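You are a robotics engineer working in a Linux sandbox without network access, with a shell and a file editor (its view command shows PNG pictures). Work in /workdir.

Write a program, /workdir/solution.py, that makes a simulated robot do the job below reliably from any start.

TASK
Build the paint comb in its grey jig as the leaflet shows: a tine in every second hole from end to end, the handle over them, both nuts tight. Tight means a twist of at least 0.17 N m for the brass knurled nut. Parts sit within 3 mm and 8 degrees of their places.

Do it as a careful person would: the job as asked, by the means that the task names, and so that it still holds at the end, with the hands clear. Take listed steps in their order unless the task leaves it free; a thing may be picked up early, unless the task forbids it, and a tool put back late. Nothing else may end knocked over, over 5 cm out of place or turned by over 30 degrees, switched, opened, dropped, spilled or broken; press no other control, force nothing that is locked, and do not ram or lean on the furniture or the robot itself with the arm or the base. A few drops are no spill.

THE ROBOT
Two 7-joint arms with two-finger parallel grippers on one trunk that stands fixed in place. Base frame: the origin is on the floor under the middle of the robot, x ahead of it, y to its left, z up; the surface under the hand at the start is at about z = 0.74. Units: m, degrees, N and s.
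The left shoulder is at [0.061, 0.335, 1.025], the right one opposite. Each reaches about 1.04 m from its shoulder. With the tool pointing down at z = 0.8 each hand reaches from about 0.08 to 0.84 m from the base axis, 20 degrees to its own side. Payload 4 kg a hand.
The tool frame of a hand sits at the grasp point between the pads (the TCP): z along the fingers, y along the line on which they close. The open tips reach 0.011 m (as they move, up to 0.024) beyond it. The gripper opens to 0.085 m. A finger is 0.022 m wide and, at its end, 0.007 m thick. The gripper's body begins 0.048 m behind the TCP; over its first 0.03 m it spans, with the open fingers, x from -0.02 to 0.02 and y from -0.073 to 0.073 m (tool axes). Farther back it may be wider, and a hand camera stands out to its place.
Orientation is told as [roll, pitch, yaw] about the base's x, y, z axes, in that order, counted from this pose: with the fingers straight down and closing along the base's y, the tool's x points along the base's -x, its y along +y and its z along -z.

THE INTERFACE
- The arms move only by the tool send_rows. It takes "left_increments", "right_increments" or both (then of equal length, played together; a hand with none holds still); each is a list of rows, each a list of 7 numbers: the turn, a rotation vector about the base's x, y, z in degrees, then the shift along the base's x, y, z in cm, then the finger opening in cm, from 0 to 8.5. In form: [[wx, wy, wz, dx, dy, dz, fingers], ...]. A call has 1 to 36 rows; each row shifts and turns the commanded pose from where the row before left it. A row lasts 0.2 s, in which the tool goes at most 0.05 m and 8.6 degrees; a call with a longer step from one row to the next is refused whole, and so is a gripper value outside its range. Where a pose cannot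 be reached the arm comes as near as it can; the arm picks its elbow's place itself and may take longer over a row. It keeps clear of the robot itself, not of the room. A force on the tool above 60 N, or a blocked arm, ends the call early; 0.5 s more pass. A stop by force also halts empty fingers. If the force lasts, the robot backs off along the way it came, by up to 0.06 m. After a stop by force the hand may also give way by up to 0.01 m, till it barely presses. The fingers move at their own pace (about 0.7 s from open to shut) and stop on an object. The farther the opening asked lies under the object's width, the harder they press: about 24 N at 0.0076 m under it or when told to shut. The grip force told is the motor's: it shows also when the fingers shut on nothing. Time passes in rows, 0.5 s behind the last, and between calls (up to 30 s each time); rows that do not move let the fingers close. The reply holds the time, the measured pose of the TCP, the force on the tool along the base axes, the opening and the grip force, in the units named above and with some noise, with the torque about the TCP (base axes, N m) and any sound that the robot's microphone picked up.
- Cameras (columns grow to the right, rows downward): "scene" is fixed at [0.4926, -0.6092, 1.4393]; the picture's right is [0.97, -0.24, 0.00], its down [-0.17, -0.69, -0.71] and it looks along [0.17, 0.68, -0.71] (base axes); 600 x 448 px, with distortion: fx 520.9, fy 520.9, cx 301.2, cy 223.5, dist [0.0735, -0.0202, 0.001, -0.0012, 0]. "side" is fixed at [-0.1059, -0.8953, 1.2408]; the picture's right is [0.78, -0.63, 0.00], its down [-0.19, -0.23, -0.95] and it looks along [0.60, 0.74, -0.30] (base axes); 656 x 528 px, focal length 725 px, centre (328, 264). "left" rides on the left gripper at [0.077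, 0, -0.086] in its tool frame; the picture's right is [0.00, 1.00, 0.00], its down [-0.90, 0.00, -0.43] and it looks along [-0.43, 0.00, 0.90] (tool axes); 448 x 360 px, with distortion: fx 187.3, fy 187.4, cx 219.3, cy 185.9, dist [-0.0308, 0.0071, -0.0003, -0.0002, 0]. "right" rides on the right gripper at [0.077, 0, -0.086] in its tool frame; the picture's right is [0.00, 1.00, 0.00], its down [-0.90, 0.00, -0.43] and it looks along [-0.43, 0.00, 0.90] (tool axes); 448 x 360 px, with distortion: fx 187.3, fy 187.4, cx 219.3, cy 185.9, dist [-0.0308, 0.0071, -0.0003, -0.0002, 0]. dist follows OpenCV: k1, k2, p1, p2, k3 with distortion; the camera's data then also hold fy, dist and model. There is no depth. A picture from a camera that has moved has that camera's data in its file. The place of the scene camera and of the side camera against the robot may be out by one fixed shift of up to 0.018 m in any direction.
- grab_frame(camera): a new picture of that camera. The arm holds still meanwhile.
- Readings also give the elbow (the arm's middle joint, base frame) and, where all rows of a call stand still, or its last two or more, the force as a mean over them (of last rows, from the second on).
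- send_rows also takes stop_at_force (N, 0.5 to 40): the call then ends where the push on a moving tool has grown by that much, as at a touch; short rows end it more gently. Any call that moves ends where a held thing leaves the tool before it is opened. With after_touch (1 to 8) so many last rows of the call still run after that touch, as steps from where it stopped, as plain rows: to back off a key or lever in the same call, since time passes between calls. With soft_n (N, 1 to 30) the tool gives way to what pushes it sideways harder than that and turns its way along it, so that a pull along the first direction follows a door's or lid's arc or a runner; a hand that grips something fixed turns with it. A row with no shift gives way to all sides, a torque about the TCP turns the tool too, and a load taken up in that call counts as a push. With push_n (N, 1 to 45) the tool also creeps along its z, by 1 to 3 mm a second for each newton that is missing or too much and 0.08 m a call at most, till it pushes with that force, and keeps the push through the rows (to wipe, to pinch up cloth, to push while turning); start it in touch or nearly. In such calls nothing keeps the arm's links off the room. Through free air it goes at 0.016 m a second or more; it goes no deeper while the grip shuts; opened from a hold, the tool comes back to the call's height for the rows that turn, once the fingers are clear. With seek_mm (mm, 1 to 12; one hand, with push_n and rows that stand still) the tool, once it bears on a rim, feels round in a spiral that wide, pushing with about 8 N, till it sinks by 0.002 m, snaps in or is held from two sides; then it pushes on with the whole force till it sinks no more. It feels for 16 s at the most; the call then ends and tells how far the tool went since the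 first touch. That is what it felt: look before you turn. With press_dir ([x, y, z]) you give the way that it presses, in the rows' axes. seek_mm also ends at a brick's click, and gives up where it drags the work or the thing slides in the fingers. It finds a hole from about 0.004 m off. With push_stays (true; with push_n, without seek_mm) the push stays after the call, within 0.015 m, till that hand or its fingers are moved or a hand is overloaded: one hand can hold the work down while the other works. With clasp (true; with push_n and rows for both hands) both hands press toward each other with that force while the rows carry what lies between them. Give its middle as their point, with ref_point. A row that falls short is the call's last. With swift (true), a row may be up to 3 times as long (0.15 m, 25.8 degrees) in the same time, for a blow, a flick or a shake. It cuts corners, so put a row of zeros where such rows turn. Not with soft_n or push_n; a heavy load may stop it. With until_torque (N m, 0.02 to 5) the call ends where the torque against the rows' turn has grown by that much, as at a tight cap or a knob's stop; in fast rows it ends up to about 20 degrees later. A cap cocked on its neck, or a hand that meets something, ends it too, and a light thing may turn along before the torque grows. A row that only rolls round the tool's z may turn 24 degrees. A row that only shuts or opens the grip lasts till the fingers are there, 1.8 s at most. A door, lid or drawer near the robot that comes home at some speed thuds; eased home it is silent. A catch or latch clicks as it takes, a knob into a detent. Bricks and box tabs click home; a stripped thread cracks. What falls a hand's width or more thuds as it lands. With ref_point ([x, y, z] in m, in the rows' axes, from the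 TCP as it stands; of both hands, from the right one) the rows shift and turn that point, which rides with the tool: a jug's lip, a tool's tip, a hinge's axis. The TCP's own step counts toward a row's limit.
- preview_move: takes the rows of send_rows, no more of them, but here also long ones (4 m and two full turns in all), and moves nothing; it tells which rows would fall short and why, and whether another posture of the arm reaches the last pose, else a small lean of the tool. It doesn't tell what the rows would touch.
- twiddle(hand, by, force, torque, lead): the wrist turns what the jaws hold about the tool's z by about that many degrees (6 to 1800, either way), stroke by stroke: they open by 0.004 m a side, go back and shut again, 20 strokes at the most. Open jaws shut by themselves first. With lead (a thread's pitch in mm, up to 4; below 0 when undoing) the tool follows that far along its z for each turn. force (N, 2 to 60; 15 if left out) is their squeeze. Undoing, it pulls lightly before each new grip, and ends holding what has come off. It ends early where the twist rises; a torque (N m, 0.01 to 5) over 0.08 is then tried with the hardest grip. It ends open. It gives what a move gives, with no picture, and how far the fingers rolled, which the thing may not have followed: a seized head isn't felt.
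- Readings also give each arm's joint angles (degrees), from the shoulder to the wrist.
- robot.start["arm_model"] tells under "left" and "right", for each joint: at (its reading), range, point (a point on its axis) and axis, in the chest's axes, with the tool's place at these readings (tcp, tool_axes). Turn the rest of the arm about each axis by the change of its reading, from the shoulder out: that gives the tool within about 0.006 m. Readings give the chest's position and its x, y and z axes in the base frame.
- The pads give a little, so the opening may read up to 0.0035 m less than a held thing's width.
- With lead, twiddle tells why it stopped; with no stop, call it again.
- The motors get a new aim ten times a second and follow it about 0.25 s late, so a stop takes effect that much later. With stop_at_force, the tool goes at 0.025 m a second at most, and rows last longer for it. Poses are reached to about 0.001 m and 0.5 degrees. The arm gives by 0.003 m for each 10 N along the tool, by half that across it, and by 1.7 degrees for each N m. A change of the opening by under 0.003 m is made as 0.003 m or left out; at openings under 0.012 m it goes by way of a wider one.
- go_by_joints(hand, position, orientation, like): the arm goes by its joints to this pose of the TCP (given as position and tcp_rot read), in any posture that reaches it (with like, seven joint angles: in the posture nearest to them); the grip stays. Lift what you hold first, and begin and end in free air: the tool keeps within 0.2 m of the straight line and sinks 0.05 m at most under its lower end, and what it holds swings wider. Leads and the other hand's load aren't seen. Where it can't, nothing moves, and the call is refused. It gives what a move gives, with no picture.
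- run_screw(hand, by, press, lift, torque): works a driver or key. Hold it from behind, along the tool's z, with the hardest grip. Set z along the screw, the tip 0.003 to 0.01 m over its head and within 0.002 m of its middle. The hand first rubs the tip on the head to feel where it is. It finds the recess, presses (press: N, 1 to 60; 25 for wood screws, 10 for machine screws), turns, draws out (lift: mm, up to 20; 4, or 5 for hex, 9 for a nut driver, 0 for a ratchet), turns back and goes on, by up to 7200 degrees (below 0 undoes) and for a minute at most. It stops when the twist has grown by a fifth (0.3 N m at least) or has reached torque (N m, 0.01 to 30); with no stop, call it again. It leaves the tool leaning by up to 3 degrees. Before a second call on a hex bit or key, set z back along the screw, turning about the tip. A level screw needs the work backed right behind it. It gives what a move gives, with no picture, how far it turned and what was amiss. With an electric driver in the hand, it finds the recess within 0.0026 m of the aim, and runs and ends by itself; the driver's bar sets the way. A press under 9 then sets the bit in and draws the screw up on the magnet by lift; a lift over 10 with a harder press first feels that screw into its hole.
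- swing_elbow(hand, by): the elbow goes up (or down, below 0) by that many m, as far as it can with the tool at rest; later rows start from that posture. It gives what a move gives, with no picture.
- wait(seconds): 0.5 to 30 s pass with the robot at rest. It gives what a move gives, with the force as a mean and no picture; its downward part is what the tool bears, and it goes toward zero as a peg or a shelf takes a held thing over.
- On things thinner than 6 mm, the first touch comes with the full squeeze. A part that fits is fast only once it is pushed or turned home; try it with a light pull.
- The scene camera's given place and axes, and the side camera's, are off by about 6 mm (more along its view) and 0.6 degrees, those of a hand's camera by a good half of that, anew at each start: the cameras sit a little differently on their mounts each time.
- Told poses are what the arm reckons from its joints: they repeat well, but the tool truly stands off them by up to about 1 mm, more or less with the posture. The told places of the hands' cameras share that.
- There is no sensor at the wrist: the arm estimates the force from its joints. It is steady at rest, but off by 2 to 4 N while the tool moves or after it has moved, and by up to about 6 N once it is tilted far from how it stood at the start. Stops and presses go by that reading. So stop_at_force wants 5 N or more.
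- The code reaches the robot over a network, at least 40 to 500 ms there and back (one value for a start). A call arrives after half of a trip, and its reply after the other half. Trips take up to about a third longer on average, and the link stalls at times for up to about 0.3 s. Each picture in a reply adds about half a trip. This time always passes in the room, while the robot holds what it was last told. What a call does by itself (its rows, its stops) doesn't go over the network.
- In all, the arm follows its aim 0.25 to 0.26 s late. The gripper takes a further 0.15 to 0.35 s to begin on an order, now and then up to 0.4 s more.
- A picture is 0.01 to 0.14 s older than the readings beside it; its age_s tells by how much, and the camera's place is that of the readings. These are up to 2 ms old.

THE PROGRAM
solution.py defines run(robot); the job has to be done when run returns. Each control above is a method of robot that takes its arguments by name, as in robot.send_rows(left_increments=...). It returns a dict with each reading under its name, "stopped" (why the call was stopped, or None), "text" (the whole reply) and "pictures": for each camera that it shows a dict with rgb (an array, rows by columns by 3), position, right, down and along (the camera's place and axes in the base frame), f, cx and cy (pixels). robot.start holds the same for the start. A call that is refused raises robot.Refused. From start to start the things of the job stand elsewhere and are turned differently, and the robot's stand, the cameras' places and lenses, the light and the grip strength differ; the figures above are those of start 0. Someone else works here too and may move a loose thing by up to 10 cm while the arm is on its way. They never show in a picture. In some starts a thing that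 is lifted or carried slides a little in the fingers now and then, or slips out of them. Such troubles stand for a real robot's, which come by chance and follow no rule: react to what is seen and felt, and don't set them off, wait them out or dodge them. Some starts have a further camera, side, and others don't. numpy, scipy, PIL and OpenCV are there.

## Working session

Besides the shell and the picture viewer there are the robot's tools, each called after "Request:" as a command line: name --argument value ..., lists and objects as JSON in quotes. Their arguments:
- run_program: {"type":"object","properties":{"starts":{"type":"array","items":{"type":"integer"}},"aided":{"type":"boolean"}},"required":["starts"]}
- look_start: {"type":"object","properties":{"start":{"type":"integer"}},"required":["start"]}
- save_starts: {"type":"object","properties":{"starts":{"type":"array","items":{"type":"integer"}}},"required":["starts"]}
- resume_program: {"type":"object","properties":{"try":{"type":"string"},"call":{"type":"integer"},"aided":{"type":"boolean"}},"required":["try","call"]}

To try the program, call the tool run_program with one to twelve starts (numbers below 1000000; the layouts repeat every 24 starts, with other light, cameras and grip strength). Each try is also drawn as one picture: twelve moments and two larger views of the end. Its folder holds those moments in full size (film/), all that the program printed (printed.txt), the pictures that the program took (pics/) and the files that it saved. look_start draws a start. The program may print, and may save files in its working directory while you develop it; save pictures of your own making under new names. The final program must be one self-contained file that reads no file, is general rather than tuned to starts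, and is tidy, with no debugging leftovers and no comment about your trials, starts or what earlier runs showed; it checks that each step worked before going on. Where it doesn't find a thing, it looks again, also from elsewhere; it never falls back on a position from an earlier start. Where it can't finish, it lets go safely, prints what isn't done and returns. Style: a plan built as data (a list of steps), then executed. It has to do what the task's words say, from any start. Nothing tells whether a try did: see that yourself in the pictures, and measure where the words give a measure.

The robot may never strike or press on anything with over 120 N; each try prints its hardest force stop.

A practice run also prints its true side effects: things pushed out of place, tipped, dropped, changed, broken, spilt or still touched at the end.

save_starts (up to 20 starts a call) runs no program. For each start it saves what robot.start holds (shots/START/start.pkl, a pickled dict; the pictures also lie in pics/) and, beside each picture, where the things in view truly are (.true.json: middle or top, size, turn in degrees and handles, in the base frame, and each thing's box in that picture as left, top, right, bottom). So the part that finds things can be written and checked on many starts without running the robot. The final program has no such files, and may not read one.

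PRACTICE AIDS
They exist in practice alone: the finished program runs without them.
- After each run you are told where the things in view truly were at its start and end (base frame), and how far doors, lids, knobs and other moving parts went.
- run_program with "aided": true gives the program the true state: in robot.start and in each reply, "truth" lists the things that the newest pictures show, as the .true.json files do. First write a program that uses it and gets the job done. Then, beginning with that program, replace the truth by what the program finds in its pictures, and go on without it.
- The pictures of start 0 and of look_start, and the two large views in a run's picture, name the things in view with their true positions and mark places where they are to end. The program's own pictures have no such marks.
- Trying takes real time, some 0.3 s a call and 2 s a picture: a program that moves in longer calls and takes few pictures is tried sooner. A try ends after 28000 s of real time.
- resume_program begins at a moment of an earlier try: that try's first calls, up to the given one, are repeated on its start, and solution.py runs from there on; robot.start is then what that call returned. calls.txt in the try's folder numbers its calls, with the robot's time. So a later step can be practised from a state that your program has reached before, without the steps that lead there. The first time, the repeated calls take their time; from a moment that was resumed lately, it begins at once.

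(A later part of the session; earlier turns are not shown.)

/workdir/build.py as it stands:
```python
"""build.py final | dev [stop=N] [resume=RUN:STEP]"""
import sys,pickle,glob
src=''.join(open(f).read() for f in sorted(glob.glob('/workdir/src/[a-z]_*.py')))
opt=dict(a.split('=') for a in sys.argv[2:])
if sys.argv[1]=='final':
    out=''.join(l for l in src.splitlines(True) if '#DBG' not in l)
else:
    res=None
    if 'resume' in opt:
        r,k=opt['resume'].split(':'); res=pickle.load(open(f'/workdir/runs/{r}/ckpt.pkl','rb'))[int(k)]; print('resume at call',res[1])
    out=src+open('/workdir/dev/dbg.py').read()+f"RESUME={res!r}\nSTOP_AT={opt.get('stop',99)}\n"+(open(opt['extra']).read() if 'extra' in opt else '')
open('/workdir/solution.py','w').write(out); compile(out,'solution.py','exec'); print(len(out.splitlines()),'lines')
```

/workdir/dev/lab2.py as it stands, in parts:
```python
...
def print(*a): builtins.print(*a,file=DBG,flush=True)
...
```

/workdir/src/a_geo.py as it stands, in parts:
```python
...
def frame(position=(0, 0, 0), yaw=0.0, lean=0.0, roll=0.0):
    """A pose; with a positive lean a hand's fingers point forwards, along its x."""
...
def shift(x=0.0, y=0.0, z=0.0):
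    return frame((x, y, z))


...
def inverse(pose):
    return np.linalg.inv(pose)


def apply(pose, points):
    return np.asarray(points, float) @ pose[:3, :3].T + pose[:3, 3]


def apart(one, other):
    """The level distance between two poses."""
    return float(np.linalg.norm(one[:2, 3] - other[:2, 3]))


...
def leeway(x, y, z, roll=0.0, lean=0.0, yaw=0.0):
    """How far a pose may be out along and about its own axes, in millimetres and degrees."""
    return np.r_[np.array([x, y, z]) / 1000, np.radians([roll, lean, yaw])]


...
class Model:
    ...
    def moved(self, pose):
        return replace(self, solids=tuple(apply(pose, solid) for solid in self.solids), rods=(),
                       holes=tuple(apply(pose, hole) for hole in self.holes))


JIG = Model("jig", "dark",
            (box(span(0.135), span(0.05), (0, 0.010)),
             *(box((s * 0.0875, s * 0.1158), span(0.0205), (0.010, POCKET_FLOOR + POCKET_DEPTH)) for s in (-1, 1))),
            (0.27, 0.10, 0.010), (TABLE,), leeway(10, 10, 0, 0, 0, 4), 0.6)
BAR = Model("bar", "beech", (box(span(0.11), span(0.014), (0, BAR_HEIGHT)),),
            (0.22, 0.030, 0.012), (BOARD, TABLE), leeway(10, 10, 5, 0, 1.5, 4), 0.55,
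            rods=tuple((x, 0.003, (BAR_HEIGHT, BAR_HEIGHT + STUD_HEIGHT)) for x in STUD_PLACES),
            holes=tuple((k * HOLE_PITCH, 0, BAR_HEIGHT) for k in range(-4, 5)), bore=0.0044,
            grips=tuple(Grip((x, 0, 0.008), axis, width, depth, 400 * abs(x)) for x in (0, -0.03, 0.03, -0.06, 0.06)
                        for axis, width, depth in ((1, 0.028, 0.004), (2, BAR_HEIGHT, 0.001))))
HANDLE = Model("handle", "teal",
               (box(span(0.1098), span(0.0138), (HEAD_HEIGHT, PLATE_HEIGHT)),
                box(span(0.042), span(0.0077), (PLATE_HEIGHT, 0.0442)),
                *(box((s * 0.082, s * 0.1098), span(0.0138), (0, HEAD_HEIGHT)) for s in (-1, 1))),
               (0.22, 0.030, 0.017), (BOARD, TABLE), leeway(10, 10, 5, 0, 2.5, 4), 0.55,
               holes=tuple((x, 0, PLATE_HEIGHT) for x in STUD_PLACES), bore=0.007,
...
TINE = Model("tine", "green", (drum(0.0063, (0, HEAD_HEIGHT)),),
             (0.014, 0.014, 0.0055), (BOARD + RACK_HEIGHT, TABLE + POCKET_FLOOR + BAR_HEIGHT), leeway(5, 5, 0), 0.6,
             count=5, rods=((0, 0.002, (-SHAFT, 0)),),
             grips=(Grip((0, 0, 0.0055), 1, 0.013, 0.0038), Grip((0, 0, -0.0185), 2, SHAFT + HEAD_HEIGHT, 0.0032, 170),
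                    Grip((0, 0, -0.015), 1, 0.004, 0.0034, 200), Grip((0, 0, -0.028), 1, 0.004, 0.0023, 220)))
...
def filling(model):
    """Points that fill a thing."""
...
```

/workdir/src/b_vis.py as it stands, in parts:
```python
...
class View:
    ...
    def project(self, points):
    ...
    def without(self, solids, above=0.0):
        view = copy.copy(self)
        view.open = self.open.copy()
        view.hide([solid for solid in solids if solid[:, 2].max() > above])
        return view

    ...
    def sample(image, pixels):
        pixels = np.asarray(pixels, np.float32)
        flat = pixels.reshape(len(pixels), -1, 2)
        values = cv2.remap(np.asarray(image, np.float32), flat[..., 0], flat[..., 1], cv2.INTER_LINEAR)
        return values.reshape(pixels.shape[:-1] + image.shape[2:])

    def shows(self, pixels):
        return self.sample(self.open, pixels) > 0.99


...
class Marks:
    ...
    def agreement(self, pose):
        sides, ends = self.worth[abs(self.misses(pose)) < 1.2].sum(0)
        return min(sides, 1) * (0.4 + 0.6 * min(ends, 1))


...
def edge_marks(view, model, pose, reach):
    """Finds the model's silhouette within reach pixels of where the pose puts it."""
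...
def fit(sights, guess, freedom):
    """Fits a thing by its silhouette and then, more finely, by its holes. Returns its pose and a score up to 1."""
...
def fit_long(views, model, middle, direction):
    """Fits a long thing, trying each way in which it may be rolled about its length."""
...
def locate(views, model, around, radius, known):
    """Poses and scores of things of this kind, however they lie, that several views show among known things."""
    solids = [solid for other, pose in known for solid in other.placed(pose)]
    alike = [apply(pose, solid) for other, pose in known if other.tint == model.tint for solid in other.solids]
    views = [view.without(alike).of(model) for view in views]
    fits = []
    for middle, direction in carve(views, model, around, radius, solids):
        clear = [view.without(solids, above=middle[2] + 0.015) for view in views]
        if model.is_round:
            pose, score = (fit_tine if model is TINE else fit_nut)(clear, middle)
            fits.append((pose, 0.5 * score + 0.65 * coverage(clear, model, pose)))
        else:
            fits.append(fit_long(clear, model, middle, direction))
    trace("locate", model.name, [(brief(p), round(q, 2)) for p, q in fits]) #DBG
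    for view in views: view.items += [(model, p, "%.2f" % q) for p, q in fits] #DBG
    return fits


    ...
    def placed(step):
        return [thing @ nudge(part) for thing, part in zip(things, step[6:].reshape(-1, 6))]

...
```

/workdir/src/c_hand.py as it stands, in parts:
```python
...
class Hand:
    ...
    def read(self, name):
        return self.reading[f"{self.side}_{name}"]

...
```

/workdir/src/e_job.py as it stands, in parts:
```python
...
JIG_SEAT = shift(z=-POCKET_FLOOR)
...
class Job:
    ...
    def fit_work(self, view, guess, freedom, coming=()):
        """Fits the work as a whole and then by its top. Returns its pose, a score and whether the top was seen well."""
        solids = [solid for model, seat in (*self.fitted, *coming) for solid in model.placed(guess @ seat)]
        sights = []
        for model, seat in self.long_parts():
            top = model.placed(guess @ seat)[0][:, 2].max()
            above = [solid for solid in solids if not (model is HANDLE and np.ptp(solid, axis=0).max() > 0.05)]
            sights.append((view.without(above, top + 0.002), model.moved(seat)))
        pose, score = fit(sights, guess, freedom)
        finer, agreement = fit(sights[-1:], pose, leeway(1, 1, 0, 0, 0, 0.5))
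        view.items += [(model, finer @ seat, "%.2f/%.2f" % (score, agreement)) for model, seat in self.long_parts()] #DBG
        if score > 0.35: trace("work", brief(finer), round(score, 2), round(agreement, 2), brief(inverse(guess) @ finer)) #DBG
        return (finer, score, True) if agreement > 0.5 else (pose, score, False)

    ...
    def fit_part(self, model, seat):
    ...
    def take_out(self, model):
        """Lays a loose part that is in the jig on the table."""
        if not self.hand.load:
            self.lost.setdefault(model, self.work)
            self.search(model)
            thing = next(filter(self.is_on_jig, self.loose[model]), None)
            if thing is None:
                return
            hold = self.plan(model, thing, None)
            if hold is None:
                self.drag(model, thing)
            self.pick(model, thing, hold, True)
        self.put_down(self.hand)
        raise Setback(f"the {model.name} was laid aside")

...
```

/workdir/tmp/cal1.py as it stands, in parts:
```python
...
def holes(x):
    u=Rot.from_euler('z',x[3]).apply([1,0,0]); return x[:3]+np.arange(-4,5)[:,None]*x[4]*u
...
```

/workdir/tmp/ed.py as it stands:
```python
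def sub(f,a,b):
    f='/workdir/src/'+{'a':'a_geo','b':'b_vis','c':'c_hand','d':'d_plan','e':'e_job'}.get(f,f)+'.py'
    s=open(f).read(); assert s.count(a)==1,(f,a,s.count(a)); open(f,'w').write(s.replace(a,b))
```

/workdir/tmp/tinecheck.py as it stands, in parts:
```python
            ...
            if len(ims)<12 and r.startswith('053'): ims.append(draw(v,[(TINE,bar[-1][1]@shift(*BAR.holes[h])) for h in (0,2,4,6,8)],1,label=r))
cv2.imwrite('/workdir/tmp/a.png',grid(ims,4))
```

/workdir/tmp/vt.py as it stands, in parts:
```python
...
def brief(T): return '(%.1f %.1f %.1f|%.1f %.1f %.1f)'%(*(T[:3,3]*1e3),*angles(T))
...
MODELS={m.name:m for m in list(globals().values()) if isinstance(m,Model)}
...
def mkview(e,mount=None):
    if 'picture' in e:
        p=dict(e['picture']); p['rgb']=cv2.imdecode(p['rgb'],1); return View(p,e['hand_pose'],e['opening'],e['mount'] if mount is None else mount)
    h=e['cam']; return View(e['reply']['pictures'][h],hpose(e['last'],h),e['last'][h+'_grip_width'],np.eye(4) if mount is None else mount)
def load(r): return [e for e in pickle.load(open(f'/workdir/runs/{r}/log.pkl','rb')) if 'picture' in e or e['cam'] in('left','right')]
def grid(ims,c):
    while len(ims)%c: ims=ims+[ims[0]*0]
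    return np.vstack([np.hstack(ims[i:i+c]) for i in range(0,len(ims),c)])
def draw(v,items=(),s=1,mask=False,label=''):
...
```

```bash
cd /workdir && cat tmp/vt.py; cat tmp/o4.py; cat tmp/ed.py; sed -n 1,80p dev/dbg.py
```

```text
import sys,glob,pickle,time
exec(''.join(open(f).read() for f in sorted(glob.glob('/workdir/src/[a-z]_*.py'))))
def trace(*a): pass
def brief(T): return '(%.1f %.1f %.1f|%.1f %.1f %.1f)'%(*(T[:3,3]*1e3),*angles(T))
def remember_view(*a): return []
MODELS={m.name:m for m in list(globals().values()) if isinstance(m,Model)}
np.set_printoptions(precision=2,suppress=True,linewidth=190)
def hpose(st,h): r=st[h+'_tcp_rot']; return frame(st[h+'_position'],r[2],-r[1],r[0])
def mkview(e,mount=None):
    if 'picture' in e:
        p=dict(e['picture']); p['rgb']=cv2.imdecode(p['rgb'],1); return View(p,e['hand_pose'],e['opening'],e['mount'] if mount is None else mount)
    h=e['cam']; return View(e['reply']['pictures'][h],hpose(e['last'],h),e['last'][h+'_grip_width'],np.eye(4) if mount is None else mount)
def load(r): return [e for e in pickle.load(open(f'/workdir/runs/{r}/log.pkl','rb')) if 'picture' in e or e['cam'] in('left','right')]
def grid(ims,c):
    while len(ims)%c: ims=ims+[ims[0]*0]
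    return np.vstack([np.hstack(ims[i:i+c]) for i in range(0,len(ims),c)])
def draw(v,items=(),s=1,mask=False,label=''):
    im=cv2.resize(np.clip(v.rgb[:,:,::-1],0,255).astype(np.uint8),None,fx=s,fy=s,interpolation=cv2.INTER_CUBIC).copy()
    if mask:
        o=cv2.resize(v.open,None,fx=s,fy=s,interpolation=cv2.INTER_NEAREST); im[cv2.morphologyEx(o,cv2.MORPH_GRADIENT,np.ones((2,2)))>0]=(255,0,255)
    for m,T,*t in items:
        m=MODELS.get(m,m); P,_=outline(v,m,T)
        for q in (v.project(apply(T,np.vstack([P,np.reshape(m.holes,(-1,3))])))+.5)*s-.5: cv2.circle(im,tuple(np.round(q).astype(int).tolist()),0,(0,0,255),-1)
        if t: cv2.putText(im,t[0],tuple((v.project(T[:3,3])*s+6).astype(int).tolist()),0,.4,(255,0,0),1)
    cv2.putText(im,label,(4,16),0,.55,(0,0,255),1)
    return im
def truths(e,n): return [t for t in e['reply'].get('truth',[]) if t['name'].endswith(n)]
exec(open('/workdir/tmp/vt.py').read())
from multiprocessing import Pool
def one(a):
    r,k,W=a
    L=load(r); V=[mkview(e) for e in L[k:k+4]]
    p,s=fit([(v,BAR) for v in V],W,leeway(3,3,1))
    F=locate(V,BAR,W,0.22,[(JIG,W@JIG_SEAT)])
    return r,k,brief(p),round(s,2),[(brief(p),round(float(s),2)) for p,s in F[:1]]
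J=[('068_start2',k,frame((0.678,0.15,0.792),90)) for k in (51,55,59)]+[('068_start12',k,frame((0.628,0.1,0.792),90)) for k in (51,55,59)]+[('068_start9',k,frame((0.677,0.25,0.792),90)) for k in (57,61,65)]+[('065_start1692',45,frame((0.627,0.1,0.792),90))]
with Pool(8) as p:
    for x in p.map(one,J): print(x)
def sub(f,a,b):
    f='/workdir/src/'+{'a':'a_geo','b':'b_vis','c':'c_hand','d':'d_plan','e':'e_job'}.get(f,f)+'.py'
    s=open(f).read(); assert s.count(a)==1,(f,a,s.count(a)); open(f,'w').write(s.replace(a,b))


# ---- development wrapper
import pickle, base64, traceback, time as _time
_DBG=open('debug.txt','w'); _LOG=[]; _CK={}; _S={'t':0,'calls':0,'step':''}
_MODELS={m.name:m for m in globals().values() if isinstance(m,Model)}
def brief(T): return '(%.1f %.1f %.1f|%.1f %.1f %.1f)'%(*(T[:3,3]*1e3),*angles(T))
def trace(*a): print('%6.1f #%d'%(_S['t'],_S['calls']),*[str(x).replace("'",'').replace('np.float64','') for x in a],file=_DBG,flush=True)
def trace_call(h,n,o):
    r=h.reading; extra=[l[:150] for l in r['text'].split('\n') if not l.startswith(('left','right','chest','t:'))]
    now=np.r_[h.pose[:3,3],angles(h.pose)]; e=now-h.aim; e[3]=wrap(e[3]); e[:3]*=1e3
    trace('  ',h.side[0],n,brief(h.pose),'e[%s]'%' '.join('%.1f'%x for x in e),'F',r.get(h.side+'_mean force',h.read('ft_force')),'Tz',h.read('torque')[2],'w',h.read('grip_width'),h.read('grasp_force'),'j7',h.read('joint angles')[6],'WOUND %s'%h.read('joint angles') if h.is_wound_up else '',o.get('stop_at_force',''),extra or '')
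def remember_view(picture,hand_pose,opening,mount):
    p=dict(picture); p['rgb']=cv2.imencode('.png',np.ascontiguousarray(p['rgb']))[1]
    items=[]; _LOG.append(dict(t=_S['t'],call=_S['calls'],step=_S['step'],picture=p,hand_pose=hand_pose,opening=opening,mount=mount,items=items,truth=_S.get('truth')))
    trace('   view',len(_LOG)-1); return items
class _Pk(pickle.Pickler):
    def persistent_id(s,o): return ('m',o.name) if isinstance(o,Model) else None
class _Un(pickle.Unpickler):
    def persistent_load(s,p): return _MODELS[p[1]]
def _state(job):
    import io; f=io.BytesIO()
    _Pk(f).dump(dict(job={k:v for k,v in vars(job).items() if k not in('robot','hands','hand')},hand=job.hand and job.hand.side,hands={s:{k:v for k,v in vars(h).items() if k not in('robot','reading')}|{'reading':{k:v for k,v in h.reading.items() if k not in('pictures','truth')}} for s,h in job.hands.items()}))
    return f.getvalue()
def checkpoint(job,number,name):
    if RESUME and number<RESUME[0]: return False
    if number>=STOP_AT: return False
    if RESUME and number==RESUME[0]:
        import io; st=_Un(io.BytesIO(base64.b64decode(RESUME[2]))).load(); vars(job).update(st['job']); job.hand=job.hands.get(st['hand']); _S['calls']=RESUME[1]
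        for s,h in job.hands.items(): vars(h).update(st['hands'][s])
    _S['step']=name; _CK[number]=(number,_S['calls'],base64.b64encode(_state(job)).decode()); trace('STEP',number,name)
    return True
class _Robot:
    def __init__(s,r): s._r=r; s.start=r.start; s.Refused=r.Refused
    def __getattr__(s,k):
        def call(**kw):
            _S['calls']+=1; r=getattr(s._r,k)(**kw); _S['t']=r.get('t',_S['t']); _S['truth']=r.get('truth',_S.get('truth')); return r
        return call
_run=run
def run(robot):
    try: _run(_Robot(robot))
    except Exception: trace(traceback.format_exc()); raise
    finally:
        for e in _LOG: e['items']=[(m.name,*r) for m,*r in e['items']]
        pickle.dump(_LOG,open('log.pkl','wb')); pickle.dump(_CK,open('ckpt.pkl','wb'))
_LAYOUTS={0: [0.628, 0.05, 0.578, 0.228], 1: [0.678, 0.15, 0.661, 0.422], 2: [0.678, 0.15, 0.68, 0.403], 3: [0.624, 0.044, 0.611, 0.322], 4: [0.728, 0.1, 0.736, 0.282], 5: [0.668, 0.065, 0.632, 0.348], 6: [0.629, 0.077, 0.612, 0.292], 7: [0.728, 0.1, 0.73, 0.299], 8: [0.684, 0.16, 0.671, 0.466], 9: [0.678, 0.25, 0.65, 0.486], 10: [0.677, 0.07, 0.615, 0.375], 11: [0.678, 0.1, 0.678, 0.377], 12: [0.628, 0.1, 0.578, 0.334], 13: [0.628, 0.05, 0.567, 0.324], 14: [0.678, 0.15, 0.679, 0.423], 15: [0.678, 0.15, 0.675, 0.554], 16: [0.628, 0.15, 0.568, 0.411], 17: [0.628, 0.25, 0.563, 0.54], 18: [0.678, 0.05, 0.625, 0.311], 19: [0.628, 0.2, 0.594, 0.397], 20: [0.678, 0.2, 0.685, 0.404], 21: [0.628, 0.15, 0.647, 0.327], 22: [0.674, 0.17, 0.676, 0.446], 23: [0.728, 0.15, 0.684, 0.381]}
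def layout_id(robot):
    T=robot.start['truth']; T=T['things'] if isinstance(T,dict) else T
    j=[t for t in T if 'jig' in t['name']][0]['centre'][:2]+[t for t in T if 'drilled' in t['name']][0]['centre'][:2]
    return min(_LAYOUTS,key=lambda s:np.abs(np.array(_LAYOUTS[s])-j).sum())
def show_truth(job,*names):
    T=job.robot.grab_frame(camera='scene').get('truth') or []
    trace('TRUTH',[(t['name'].split()[-1],t['centre'],t['yaw'],t['tilt']) for t in T if t['name'].split()[-1] in names and 'board' not in t['name']])
```

```bash
cd /workdir && cat > tmp/o5.py <<'E'
exec(open('/workdir/tmp/vt.py').read())
L=load('069_start9'); e=L[67]; v=mkview(e)
for it in e['items']: print(it[0],brief(it[1]),it[2:])
W=frame((0.6555,0.0185,0.792),-0.4)
H=[it[1] for it in e['items'] if it[0]=='handle'][0]
v=v.without(HANDLE.placed(H))
fitted=[(BAR,shift())]+[(TINE,shift(*BAR.holes[h-1])) for h in (1,3,5,7,9)]
solids=[s for m,seat in fitted for s in m.placed(W@seat)]
ims=[]
for m,seat in [(JIG,JIG_SEAT),(BAR,shift())]:
    top=m.placed(W@seat)[0][:,2].max()
    vv=v.without(solids,top+.002); mm=m.moved(seat)
    print(m.name,vv.shows(vv.project(apply(W,filling(mm)))).mean(), edge_marks(vv,mm,W,1.5).agreement(W), fit([(vv,mm)],W,leeway(1,1,0))[1])
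    ims.append(draw(vv,[(mm,W)],2,True))
ims.append(cv2.cvtColor(cv2.resize((v.tints['dark']*255).astype(np.uint8),None,fx=2,fy=2),cv2.COLOR_GRAY2BGR))
ims.append(cv2.cvtColor(cv2.resize((v.tints['beech']*255).astype(np.uint8),None,fx=2,fy=2),cv2.COLOR_GRAY2BGR))
cv2.imwrite('/workdir/tmp/a.png',grid(ims,2))
E
python tmp/o5.py
```

```text
handle (422.6 251.8 1002.5|11.2 -0.3 -0.1) ('0.99',)
jig (598.5 109.5 740.0|-0.4 0.0 0.0) ('0.09/0.00',)
bar (598.5 109.5 792.0|-0.4 0.0 0.0) ('0.09/0.00',)
jig (699.5 108.8 740.0|-0.3 0.0 0.0) ('0.14/0.00',)
bar (699.5 108.8 792.0|-0.3 0.0 0.0) ('0.14/0.00',)
jig (406.5 247.8 740.0|12.0 0.0 0.0) ('0.00/0.00',)
bar (406.5 247.8 792.0|12.0 0.0 0.0) ('0.00/0.00',)
jig (655.5 18.5 740.0|-0.5 0.0 0.0) ('0.81/0.79',)
bar (655.5 18.5 792.0|-0.5 0.0 0.0) ('0.81/0.79',)
jig (732.8 17.3 740.0|-0.9 0.0 0.0) ('0.21/0.21',)
bar (732.8 17.3 792.0|-0.9 0.0 0.0) ('0.21/0.21',)
jig (600.5 18.9 740.0|-0.3 0.0 0.0) ('0.26/0.28',)
bar (600.5 18.9 792.0|-0.3 0.0 0.0) ('0.26/0.28',)
jig (655.5 18.5 740.0|-0.4 0.0 0.0) ('0.78/0.76',)
bar (655.5 18.5 792.0|-0.4 0.0 0.0) ('0.78/0.76',)
jig (598.8 108.3 740.0|-1.9 0.0 0.0) ('0.05/0.00',)
bar (598.8 108.3 792.0|-1.9 0.0 0.0) ('0.05/0.00',)
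jig (709.4 106.0 740.0|-1.7 0.0 0.0) ('0.06/0.00',)
bar (709.4 106.0 792.0|-1.7 0.0 0.0) ('0.06/0.00',)
jig (406.5 247.8 740.0|12.0 0.0 0.0) ('0.00/0.00',)
bar (406.5 247.8 792.0|12.0 0.0 0.0) ('0.00/0.00',)
jig (655.4 18.5 740.0|-0.4 0.0 0.0) ('0.80/0.76',)
bar (655.4 18.5 792.0|-0.4 0.0 0.0) ('0.80/0.76',)
jig (733.0 17.3 740.0|-0.9 0.0 0.0) ('0.21/0.21',)
bar (733.0 17.3 792.0|-0.9 0.0 0.0) ('0.21/0.21',)
jig (601.0 18.8 740.0|-0.2 0.0 0.0) ('0.26/0.28',)
bar (601.0 18.8 792.0|-0.2 0.0 0.0) ('0.26/0.28',)
jig 0.43448275862068964 0.5843750000000001 0.6875000000000001
bar 0.3689655172413793 0.7589285714285712 0.7870370370370365
```

View /workdir/tmp/a.png

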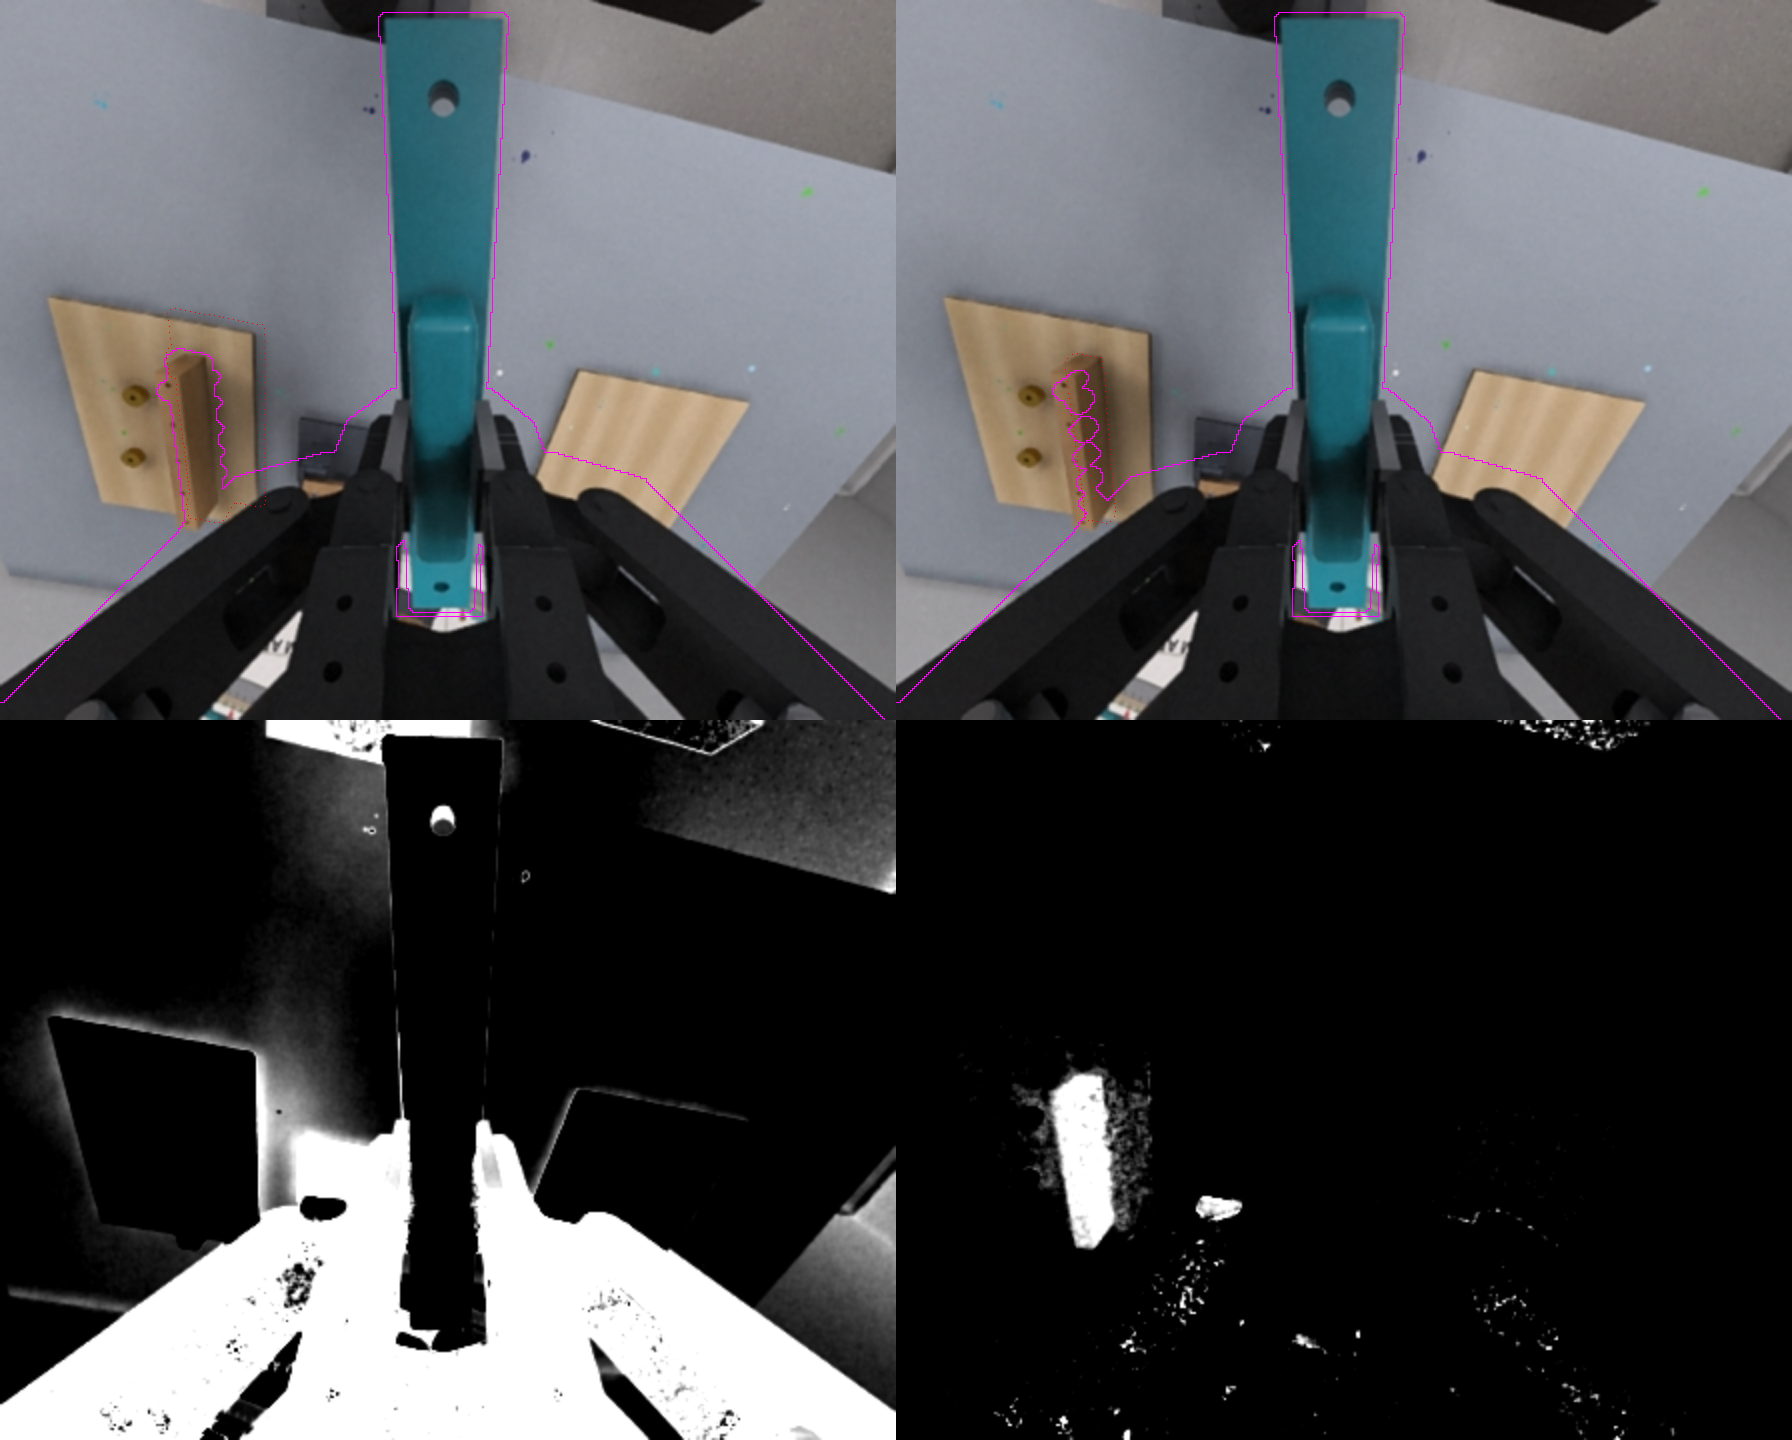

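```bash
cd /workdir && cp -r src tmp/src_v6 && sed -n 322,446p src/b_vis.py
```

```text
    view.items += [(model, p, "%.2f" % q) for p, q in fits] #DBG
    return distinct(model, fits)


def rod_evidence(views, starts, ends, radius):
    """How much each of these lines looks like a thin steel rod, from 0 to 1."""
    points = starts[:, None] + np.linspace(0.1, 0.95, 12)[:, None] * (ends - starts)[:, None]
    total, count = 0.0, 5.0
    for view in views:
        pixels = view.project(points)
        along = pixels[:, -1] - pixels[:, 0]
        length = np.linalg.norm(along, axis=1, keepdims=True) + 1e-6
        half = view.focal[0] * radius / np.maximum(apply(view.to_camera, points)[..., 2:], 0.05)
        across = half * (-1, -0.45, 0, 0.45, 1) + (-1.8, 0, 0, 0, 1.8)
        lines = pixels[:, :, None] + across[..., None] * (along[:, ::-1] * (1, -1) / length)[:, None, None]
        shades = view.sample(view.rgb, lines) @ np.float32([(1 / 3, 1), (1 / 3, 0), (1 / 3, -1)])
        inner, outer = shades[:, :, 1:-1], shades[:, :, (0, -1)]
        brighter, darker = inner.max(2) - outer.max(2), outer.min(2) - inner.min(2)
        excess = np.maximum(brighter[..., 0], 0) + np.maximum(darker, 0).sum(2)
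        shown = view.shows(pixels) & (length > 5 * half[:, 0])
        total = total + (ramp(excess / (outer[..., 0].mean(2) + 20), 0.02, 0.25) * shown).sum(1)
        count = count + shown.sum(1)
    return total / count


def carve(views, model, around, radius, solids):
    """Lumps of the model's colour that the views agree on, each as its middle and its longest direction."""
    cell = 0.003 if model.is_round else 0.005
    axis = np.arange(-radius, radius, cell)
    grid = np.stack(np.meshgrid(axis + around[0, 3], axis + around[1, 3], np.arange(TABLE + 0.003, 0.89, cell)), -1)
    votes = 0
    for view in views:
        tinted = ramp(view.tints[model.tint], 0.2, 0.6)
        verdicts = tinted * view.open - 0.7 * (1 - tinted) * view.without(solids).open
        votes = votes + view.sample(verdicts, view.project(grid))
    labels, _ = ndimage.label(votes > 1.2)
    lumps = []
    for number, part in enumerate(ndimage.find_objects(labels), 1):
        inside = labels[part] == number
        points, weights = grid[part][inside], (votes[part][inside] - 1) ** 2
        if 0.02 < len(points) * cell ** 3 / np.prod(np.ptp(np.vstack(model.solids), axis=0)) < 12:
            lumps.append((weights.sum(), np.average(points, 0, weights), longest_direction(points, weights)))
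    return [lump[1:] for lump in sorted(lumps, key=lambda lump: -lump[0])[:model.count + 3]]


def coverage(views, model, pose):
    """How well a round thing's colour fills its silhouettes and ends there, from 0 to 1."""
    inside, outside = [], []
    for view in views:
        points, directions = outline(view, model, pose)
        centre = view.project(apply(pose, model.middle))
        spokes = view.project(apply(pose, points)) - centre
        for values, pixels in ((inside, centre + np.multiply.outer((0.35, 0.55, 0.75), spokes)),
                               (outside, centre + 1.3 * spokes + 1.5 * directions)):
            values.extend(view.sample(view.tints[model.tint], pixels)[view.shows(pixels)])
    return sum(inside) / (len(inside) + 40) - sum(outside) / (len(outside) + 13)


def fit_upright(views, model, middle):
    """Fits a round thing that stands upright about there; it is set on its level if that is near."""
    sights = [(view, model) for view in views]
    pose, score = fit(sights, frame(middle - model.middle), leeway(3, 3, 4))
    level = min(model.levels, key=lambda level: abs(level - pose[2, 3]))
    if abs(level - pose[2, 3]) < 0.003:
        return fit(sights, raised(pose, level - pose[2, 3]), leeway(2, 2, 0))
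    return pose, score


def fit_tine(views, middle):
    """Fits a tine by its head and, unless it hangs in a hole, by its shaft."""
    def shaft(yaws, leans):
        poses = np.array([frame(middle, yaw, lean) for yaw in yaws for lean in leans])
        axes = poses[:, :3, 2]
        evidence = rod_evidence(views, middle - axes * 0.008, middle - axes * (SHAFT + 0.004), 0.002)
        evidence *= middle[2] - axes[:, 2] * (SHAFT + TINE.middle[2]) > TABLE - 0.004
        best = (evidence * (1 - 0.5 * ramp(-axes[:, 2], 0, 0.4))).argmax()   # a tip seldom points up
        return poses[best] @ shift(*-TINE.middle), evidence[best]

    upright, score = fit_upright(views, TINE, middle)
    middle = apply(upright, TINE.middle)
    pose, evidence = shaft(range(0, 360, 4), range(0, 181, 4))
    if middle[2] > TINE.levels[0] and (evidence < 0.5 or tilt(pose) < 15):
        return upright, score
    for spread in (6, 3):
        pose, score = fit([(view, TINE) for view in views], pose, leeway(2, 2, 2))
        middle = apply(pose, TINE.middle)
        steps = np.linspace(-spread, spread, 13)
        pose, evidence = shaft(bearing(-pose[:3, 2]) + steps, tilt(pose) + 2 * steps)
    trace("shaft", brief(pose), round(tilt(pose), 1), round(middle[2] * 1000, 1), round(score, 2), round(evidence, 2)) #DBG
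    level = min((TABLE, BOARD), key=lambda level: abs(level + LYING_HEIGHT - middle[2]))
    if abs(level + LYING_HEIGHT - middle[2]) < 0.003:
        lean = LYING_TILT if abs(tilt(pose) - LYING_TILT) < (20 if on_clear_table(pose) else 7) else tilt(pose)
        pose = frame((*middle[:2], level + LYING_HEIGHT), bearing(-pose[:3, 2]), lean) @ shift(*-TINE.middle)
    return pose, np.sqrt(score * ramp(evidence, 0.1, 0.5))


def fit_nut(views, middle):
    """Fits a nut that lies flat or else stands on its rim or leans."""
    pose, score = fit_upright(views, NUT, middle)
    if score > 0.7:
        return pose, score
    guesses = [frame(middle, yaw, lean) @ shift(*-NUT.middle) for lean in (30, 80) for yaw in range(0, 360, 45)]
    other, agreement = max((fit([(view, NUT) for view in views], guess, leeway(3, 3, 3, 12, 12)) for guess in guesses),
                           key=lambda entry: entry[1])
    return (other, agreement - 0.1) if agreement - 0.1 > score else (pose, score)


def fit_long(views, model, middle, direction):
    """Fits a long thing, trying each way in which it may be rolled about its length."""
    sights = [(view, model) for view in views]
    fits = []
    for roll in (0, 90, -90, 30, -30, 60, -60, 120, -120, 150, -150, 180):
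        guess = frame(middle, bearing(direction), degrees(asin(direction[2])), roll) @ shift(*-model.middle * 0.8)
        pose, score = fit(sights, guess, leeway(15, 5, 5, 10 if roll else 0, 3, 2))
        if score > 0.2:
            pose, score = fit(sights, pose, leeway(6, 2, 2, 5 if roll else 0, 1, 1))
        if model.rods:
            ends = np.array([apply(pose, [(x, 0, z) for z in heights]) for x, _, heights in model.rods])
            score *= 0.6 + 0.4 * ramp(rod_evidence(views, ends[:, 0], ends[:, 1], 0.003).mean(), 0.1, 0.6)
        fits.append((pose, score if roll else score + 0.1 * score))
        if fits[0][1] > 0.85:
            break
    return max(fits, key=lambda entry: entry[1])
```

```bash
cd /workdir && python - <<'E'
exec(open('tmp/ed.py').read())
sub('b','''            fits.append(fit_long(clear, model, middle, direction))
''','''            fits.append(fit_long(clear, model, middle, direction))
    if not model.is_round:
        clear = [view.without(solids, above=apply(around, model.middle)[2] + 0.015) for view in views]
        fits.append(fit([(view, model) for view in clear], around, leeway(4, 3, 3, 0, 1, 1)))
''')
sub('b','''def fit_upright(views, model, middle):''','''def is_board(view, model, pose):
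    """Whether a view shows mostly a board where a thing is said to be."""
    pixels = view.project(apply(pose, filling(model)))
    return view.sample(view.tints["board"] - 0.3, pixels)[view.shows(pixels)].sum() > 0


def fit_upright(views, model, middle):''')
sub('e','''        pose, score = fit(sights, guess, freedom)
        finer, agreement''','''        pose, score = fit(sights, guess, freedom)
        if is_board(*sights[0], pose):      # its shaded edge and the rack on it look much like the work
            return pose, 0.0, False
        finer, agreement''')
sub('e','''        self.lost.setdefault(model, self.work)
        self.fit_part(model, seat)''','''        self.lost.setdefault(model, self.work @ seat)
        self.fit_part(model, seat)''')
E
cat > tmp/o6.py <<'E'
exec(open('/workdir/tmp/vt.py').read())
from multiprocessing import Pool
def one(r):
    try: L=load(r)
    except Exception: return []
    out=[]
    for k,e in enumerate(L):
        J=[it for it in e.get('items',[]) if it[0]=='jig' and float(it[2].split('/')[0])>0.4]
        if not J: continue
        v=mkview(e)
        tops=[(MODELS[it[0]],it[1]) for it in e['items'] if it[0] in('bar','handle')]
        for it in J[-1:]:
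            W=it[1]@inverse(JIG_SEAT)
            so=[s for m,T in tops if apart(T,W)<0.02 or T[2,3]>0.83 for s in m.placed(T)]
            vv=v.without(so)
            px=vv.project(apply(it[1],filling(JIG))); sh=vv.shows(px)
            out.append((float(vv.sample(vv.tints['board'],px)[sh].mean()) if sh.any() else 0,r,k,it[2],int(sh.sum())))
    return out
import os
R=sorted(d for d in os.listdir('/workdir/runs') if d[:3] in('069','065','066','062','063') and os.path.exists(f'/workdir/runs/{d}/log.pkl'))
with Pool(8) as p: O=sum(p.map(one,R),[])
print(len(R),len(O)); 
for o in sorted(O)[::-1][:15]: print(o)
E
time python tmp/o6.py
cat > tmp/o7.py <<'E'
exec(open('/workdir/tmp/vt.py').read())
for r,k,W in [('069_start0',51,frame((0.628,0.049,0.792),90)),('069_start0',55,frame((0.628,0.049,0.792),90)),('069_start9',84,frame((0.680,0.251,0.792),90)),('069_start9',68,frame((0.680,0.251,0.792),90))]:
    L=load(r); V=[mkview(e) for e in L[k:k+4]]
    F=locate(V,BAR,W,0.22,[(JIG,W@JIG_SEAT)])
    print(r,k,[(brief(p),round(float(s),2)) for p,s in F])
E
python tmp/o7.py
```

```text
34 753
(0.7762024402618408, '069_start9', 61, '0.79/0.79', 918)
(0.7734172344207764, '069_start9', 49, '0.80/0.79', 894)
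(0.7720433473587036, '069_start9', 67, '0.80/0.76', 908)
(0.7713717222213745, '069_start9', 55, '0.74/0.82', 899)
(0.16914498805999756, '065_start1695', 12, '0.41/0.38', 2030)
(0.1268584132194519, '065_start1680', 74, '0.64/0.75', 863)
(0.12082351744174957, '065_start1693', 75, '0.61/0.83', 872)
(0.11338092386722565, '065_start1684', 243, '0.80/0.78', 888)
(0.1117054671049118, '063_start1458', 68, '0.71/0.86', 833)
(0.10942856222391129, '069_start0', 11, '0.44/0.44', 2030)
(0.1035403236746788, '063_start1454', 72, '0.57/0.87', 885)
(0.10212304443120956, '065_start1696', 72, '0.72/0.87', 852)
(0.10191832482814789, '069_start0', 10, '0.45/0.43', 2030)
(0.10156518220901489, '063_start1451', 69, '0.71/0.75', 928)
(0.1014910563826561, '069_start5', 87, '0.79/0.79', 1503)
069_start0 51 [('(628.4 14.0 792.6|-89.9 0.0 -0.0)', 0.38), ('(594.5 -179.3 802.9|178.6 -9.5 94.7)', 0.06), ('(657.0 173.5 752.3|-139.2 52.3 87.2)', 0.0), ('(628.3 49.0 792.6|90.0 0.1 0.0)', 0.85)]
069_start0 55 [('(628.3 -3.4 792.3|-89.9 -0.1 -0.1)', 0.34), ('(626.5 -160.2 789.5|175.6 -0.5 -58.7)', 0.08), ('(846.0 71.4 809.0|84.2 10.5 -0.0)', 0.1), ('(642.7 -62.3 863.9|-91.2 -39.2 94.2)', 0.1), ('(628.3 48.9 792.3|90.0 -0.1 -0.0)', 0.8)]
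069_start9 84 [('(690.2 251.2 798.9|-90.0 0.1 27.4)', 0.91), ('(674.1 33.7 803.0|-179.1 -1.5 -0.0)', 0.11), ('(882.7 276.7 824.5|87.3 15.0 85.9)', 0.05), ('(666.8 185.1 827.7|-74.0 -38.4 -63.1)', 0.05), ('(685.3 251.2 798.4|90.1 0.1 -0.0)', 0.51)]
069_start9 68 [('(680.0 251.0 792.0|90.0 0.0 0.0)', 0.0)]
real	0m9.606s
user	0m16.117s
sys	0m1.310s
```

```bash
cd /workdir && python - <<'E'
exec(open('tmp/ed.py').read())
sub('b','view.tints["board"] - 0.3, pixels','view.tints["board"] - 0.45, pixels')
E
python build.py dev
```

```text
2020 lines
```

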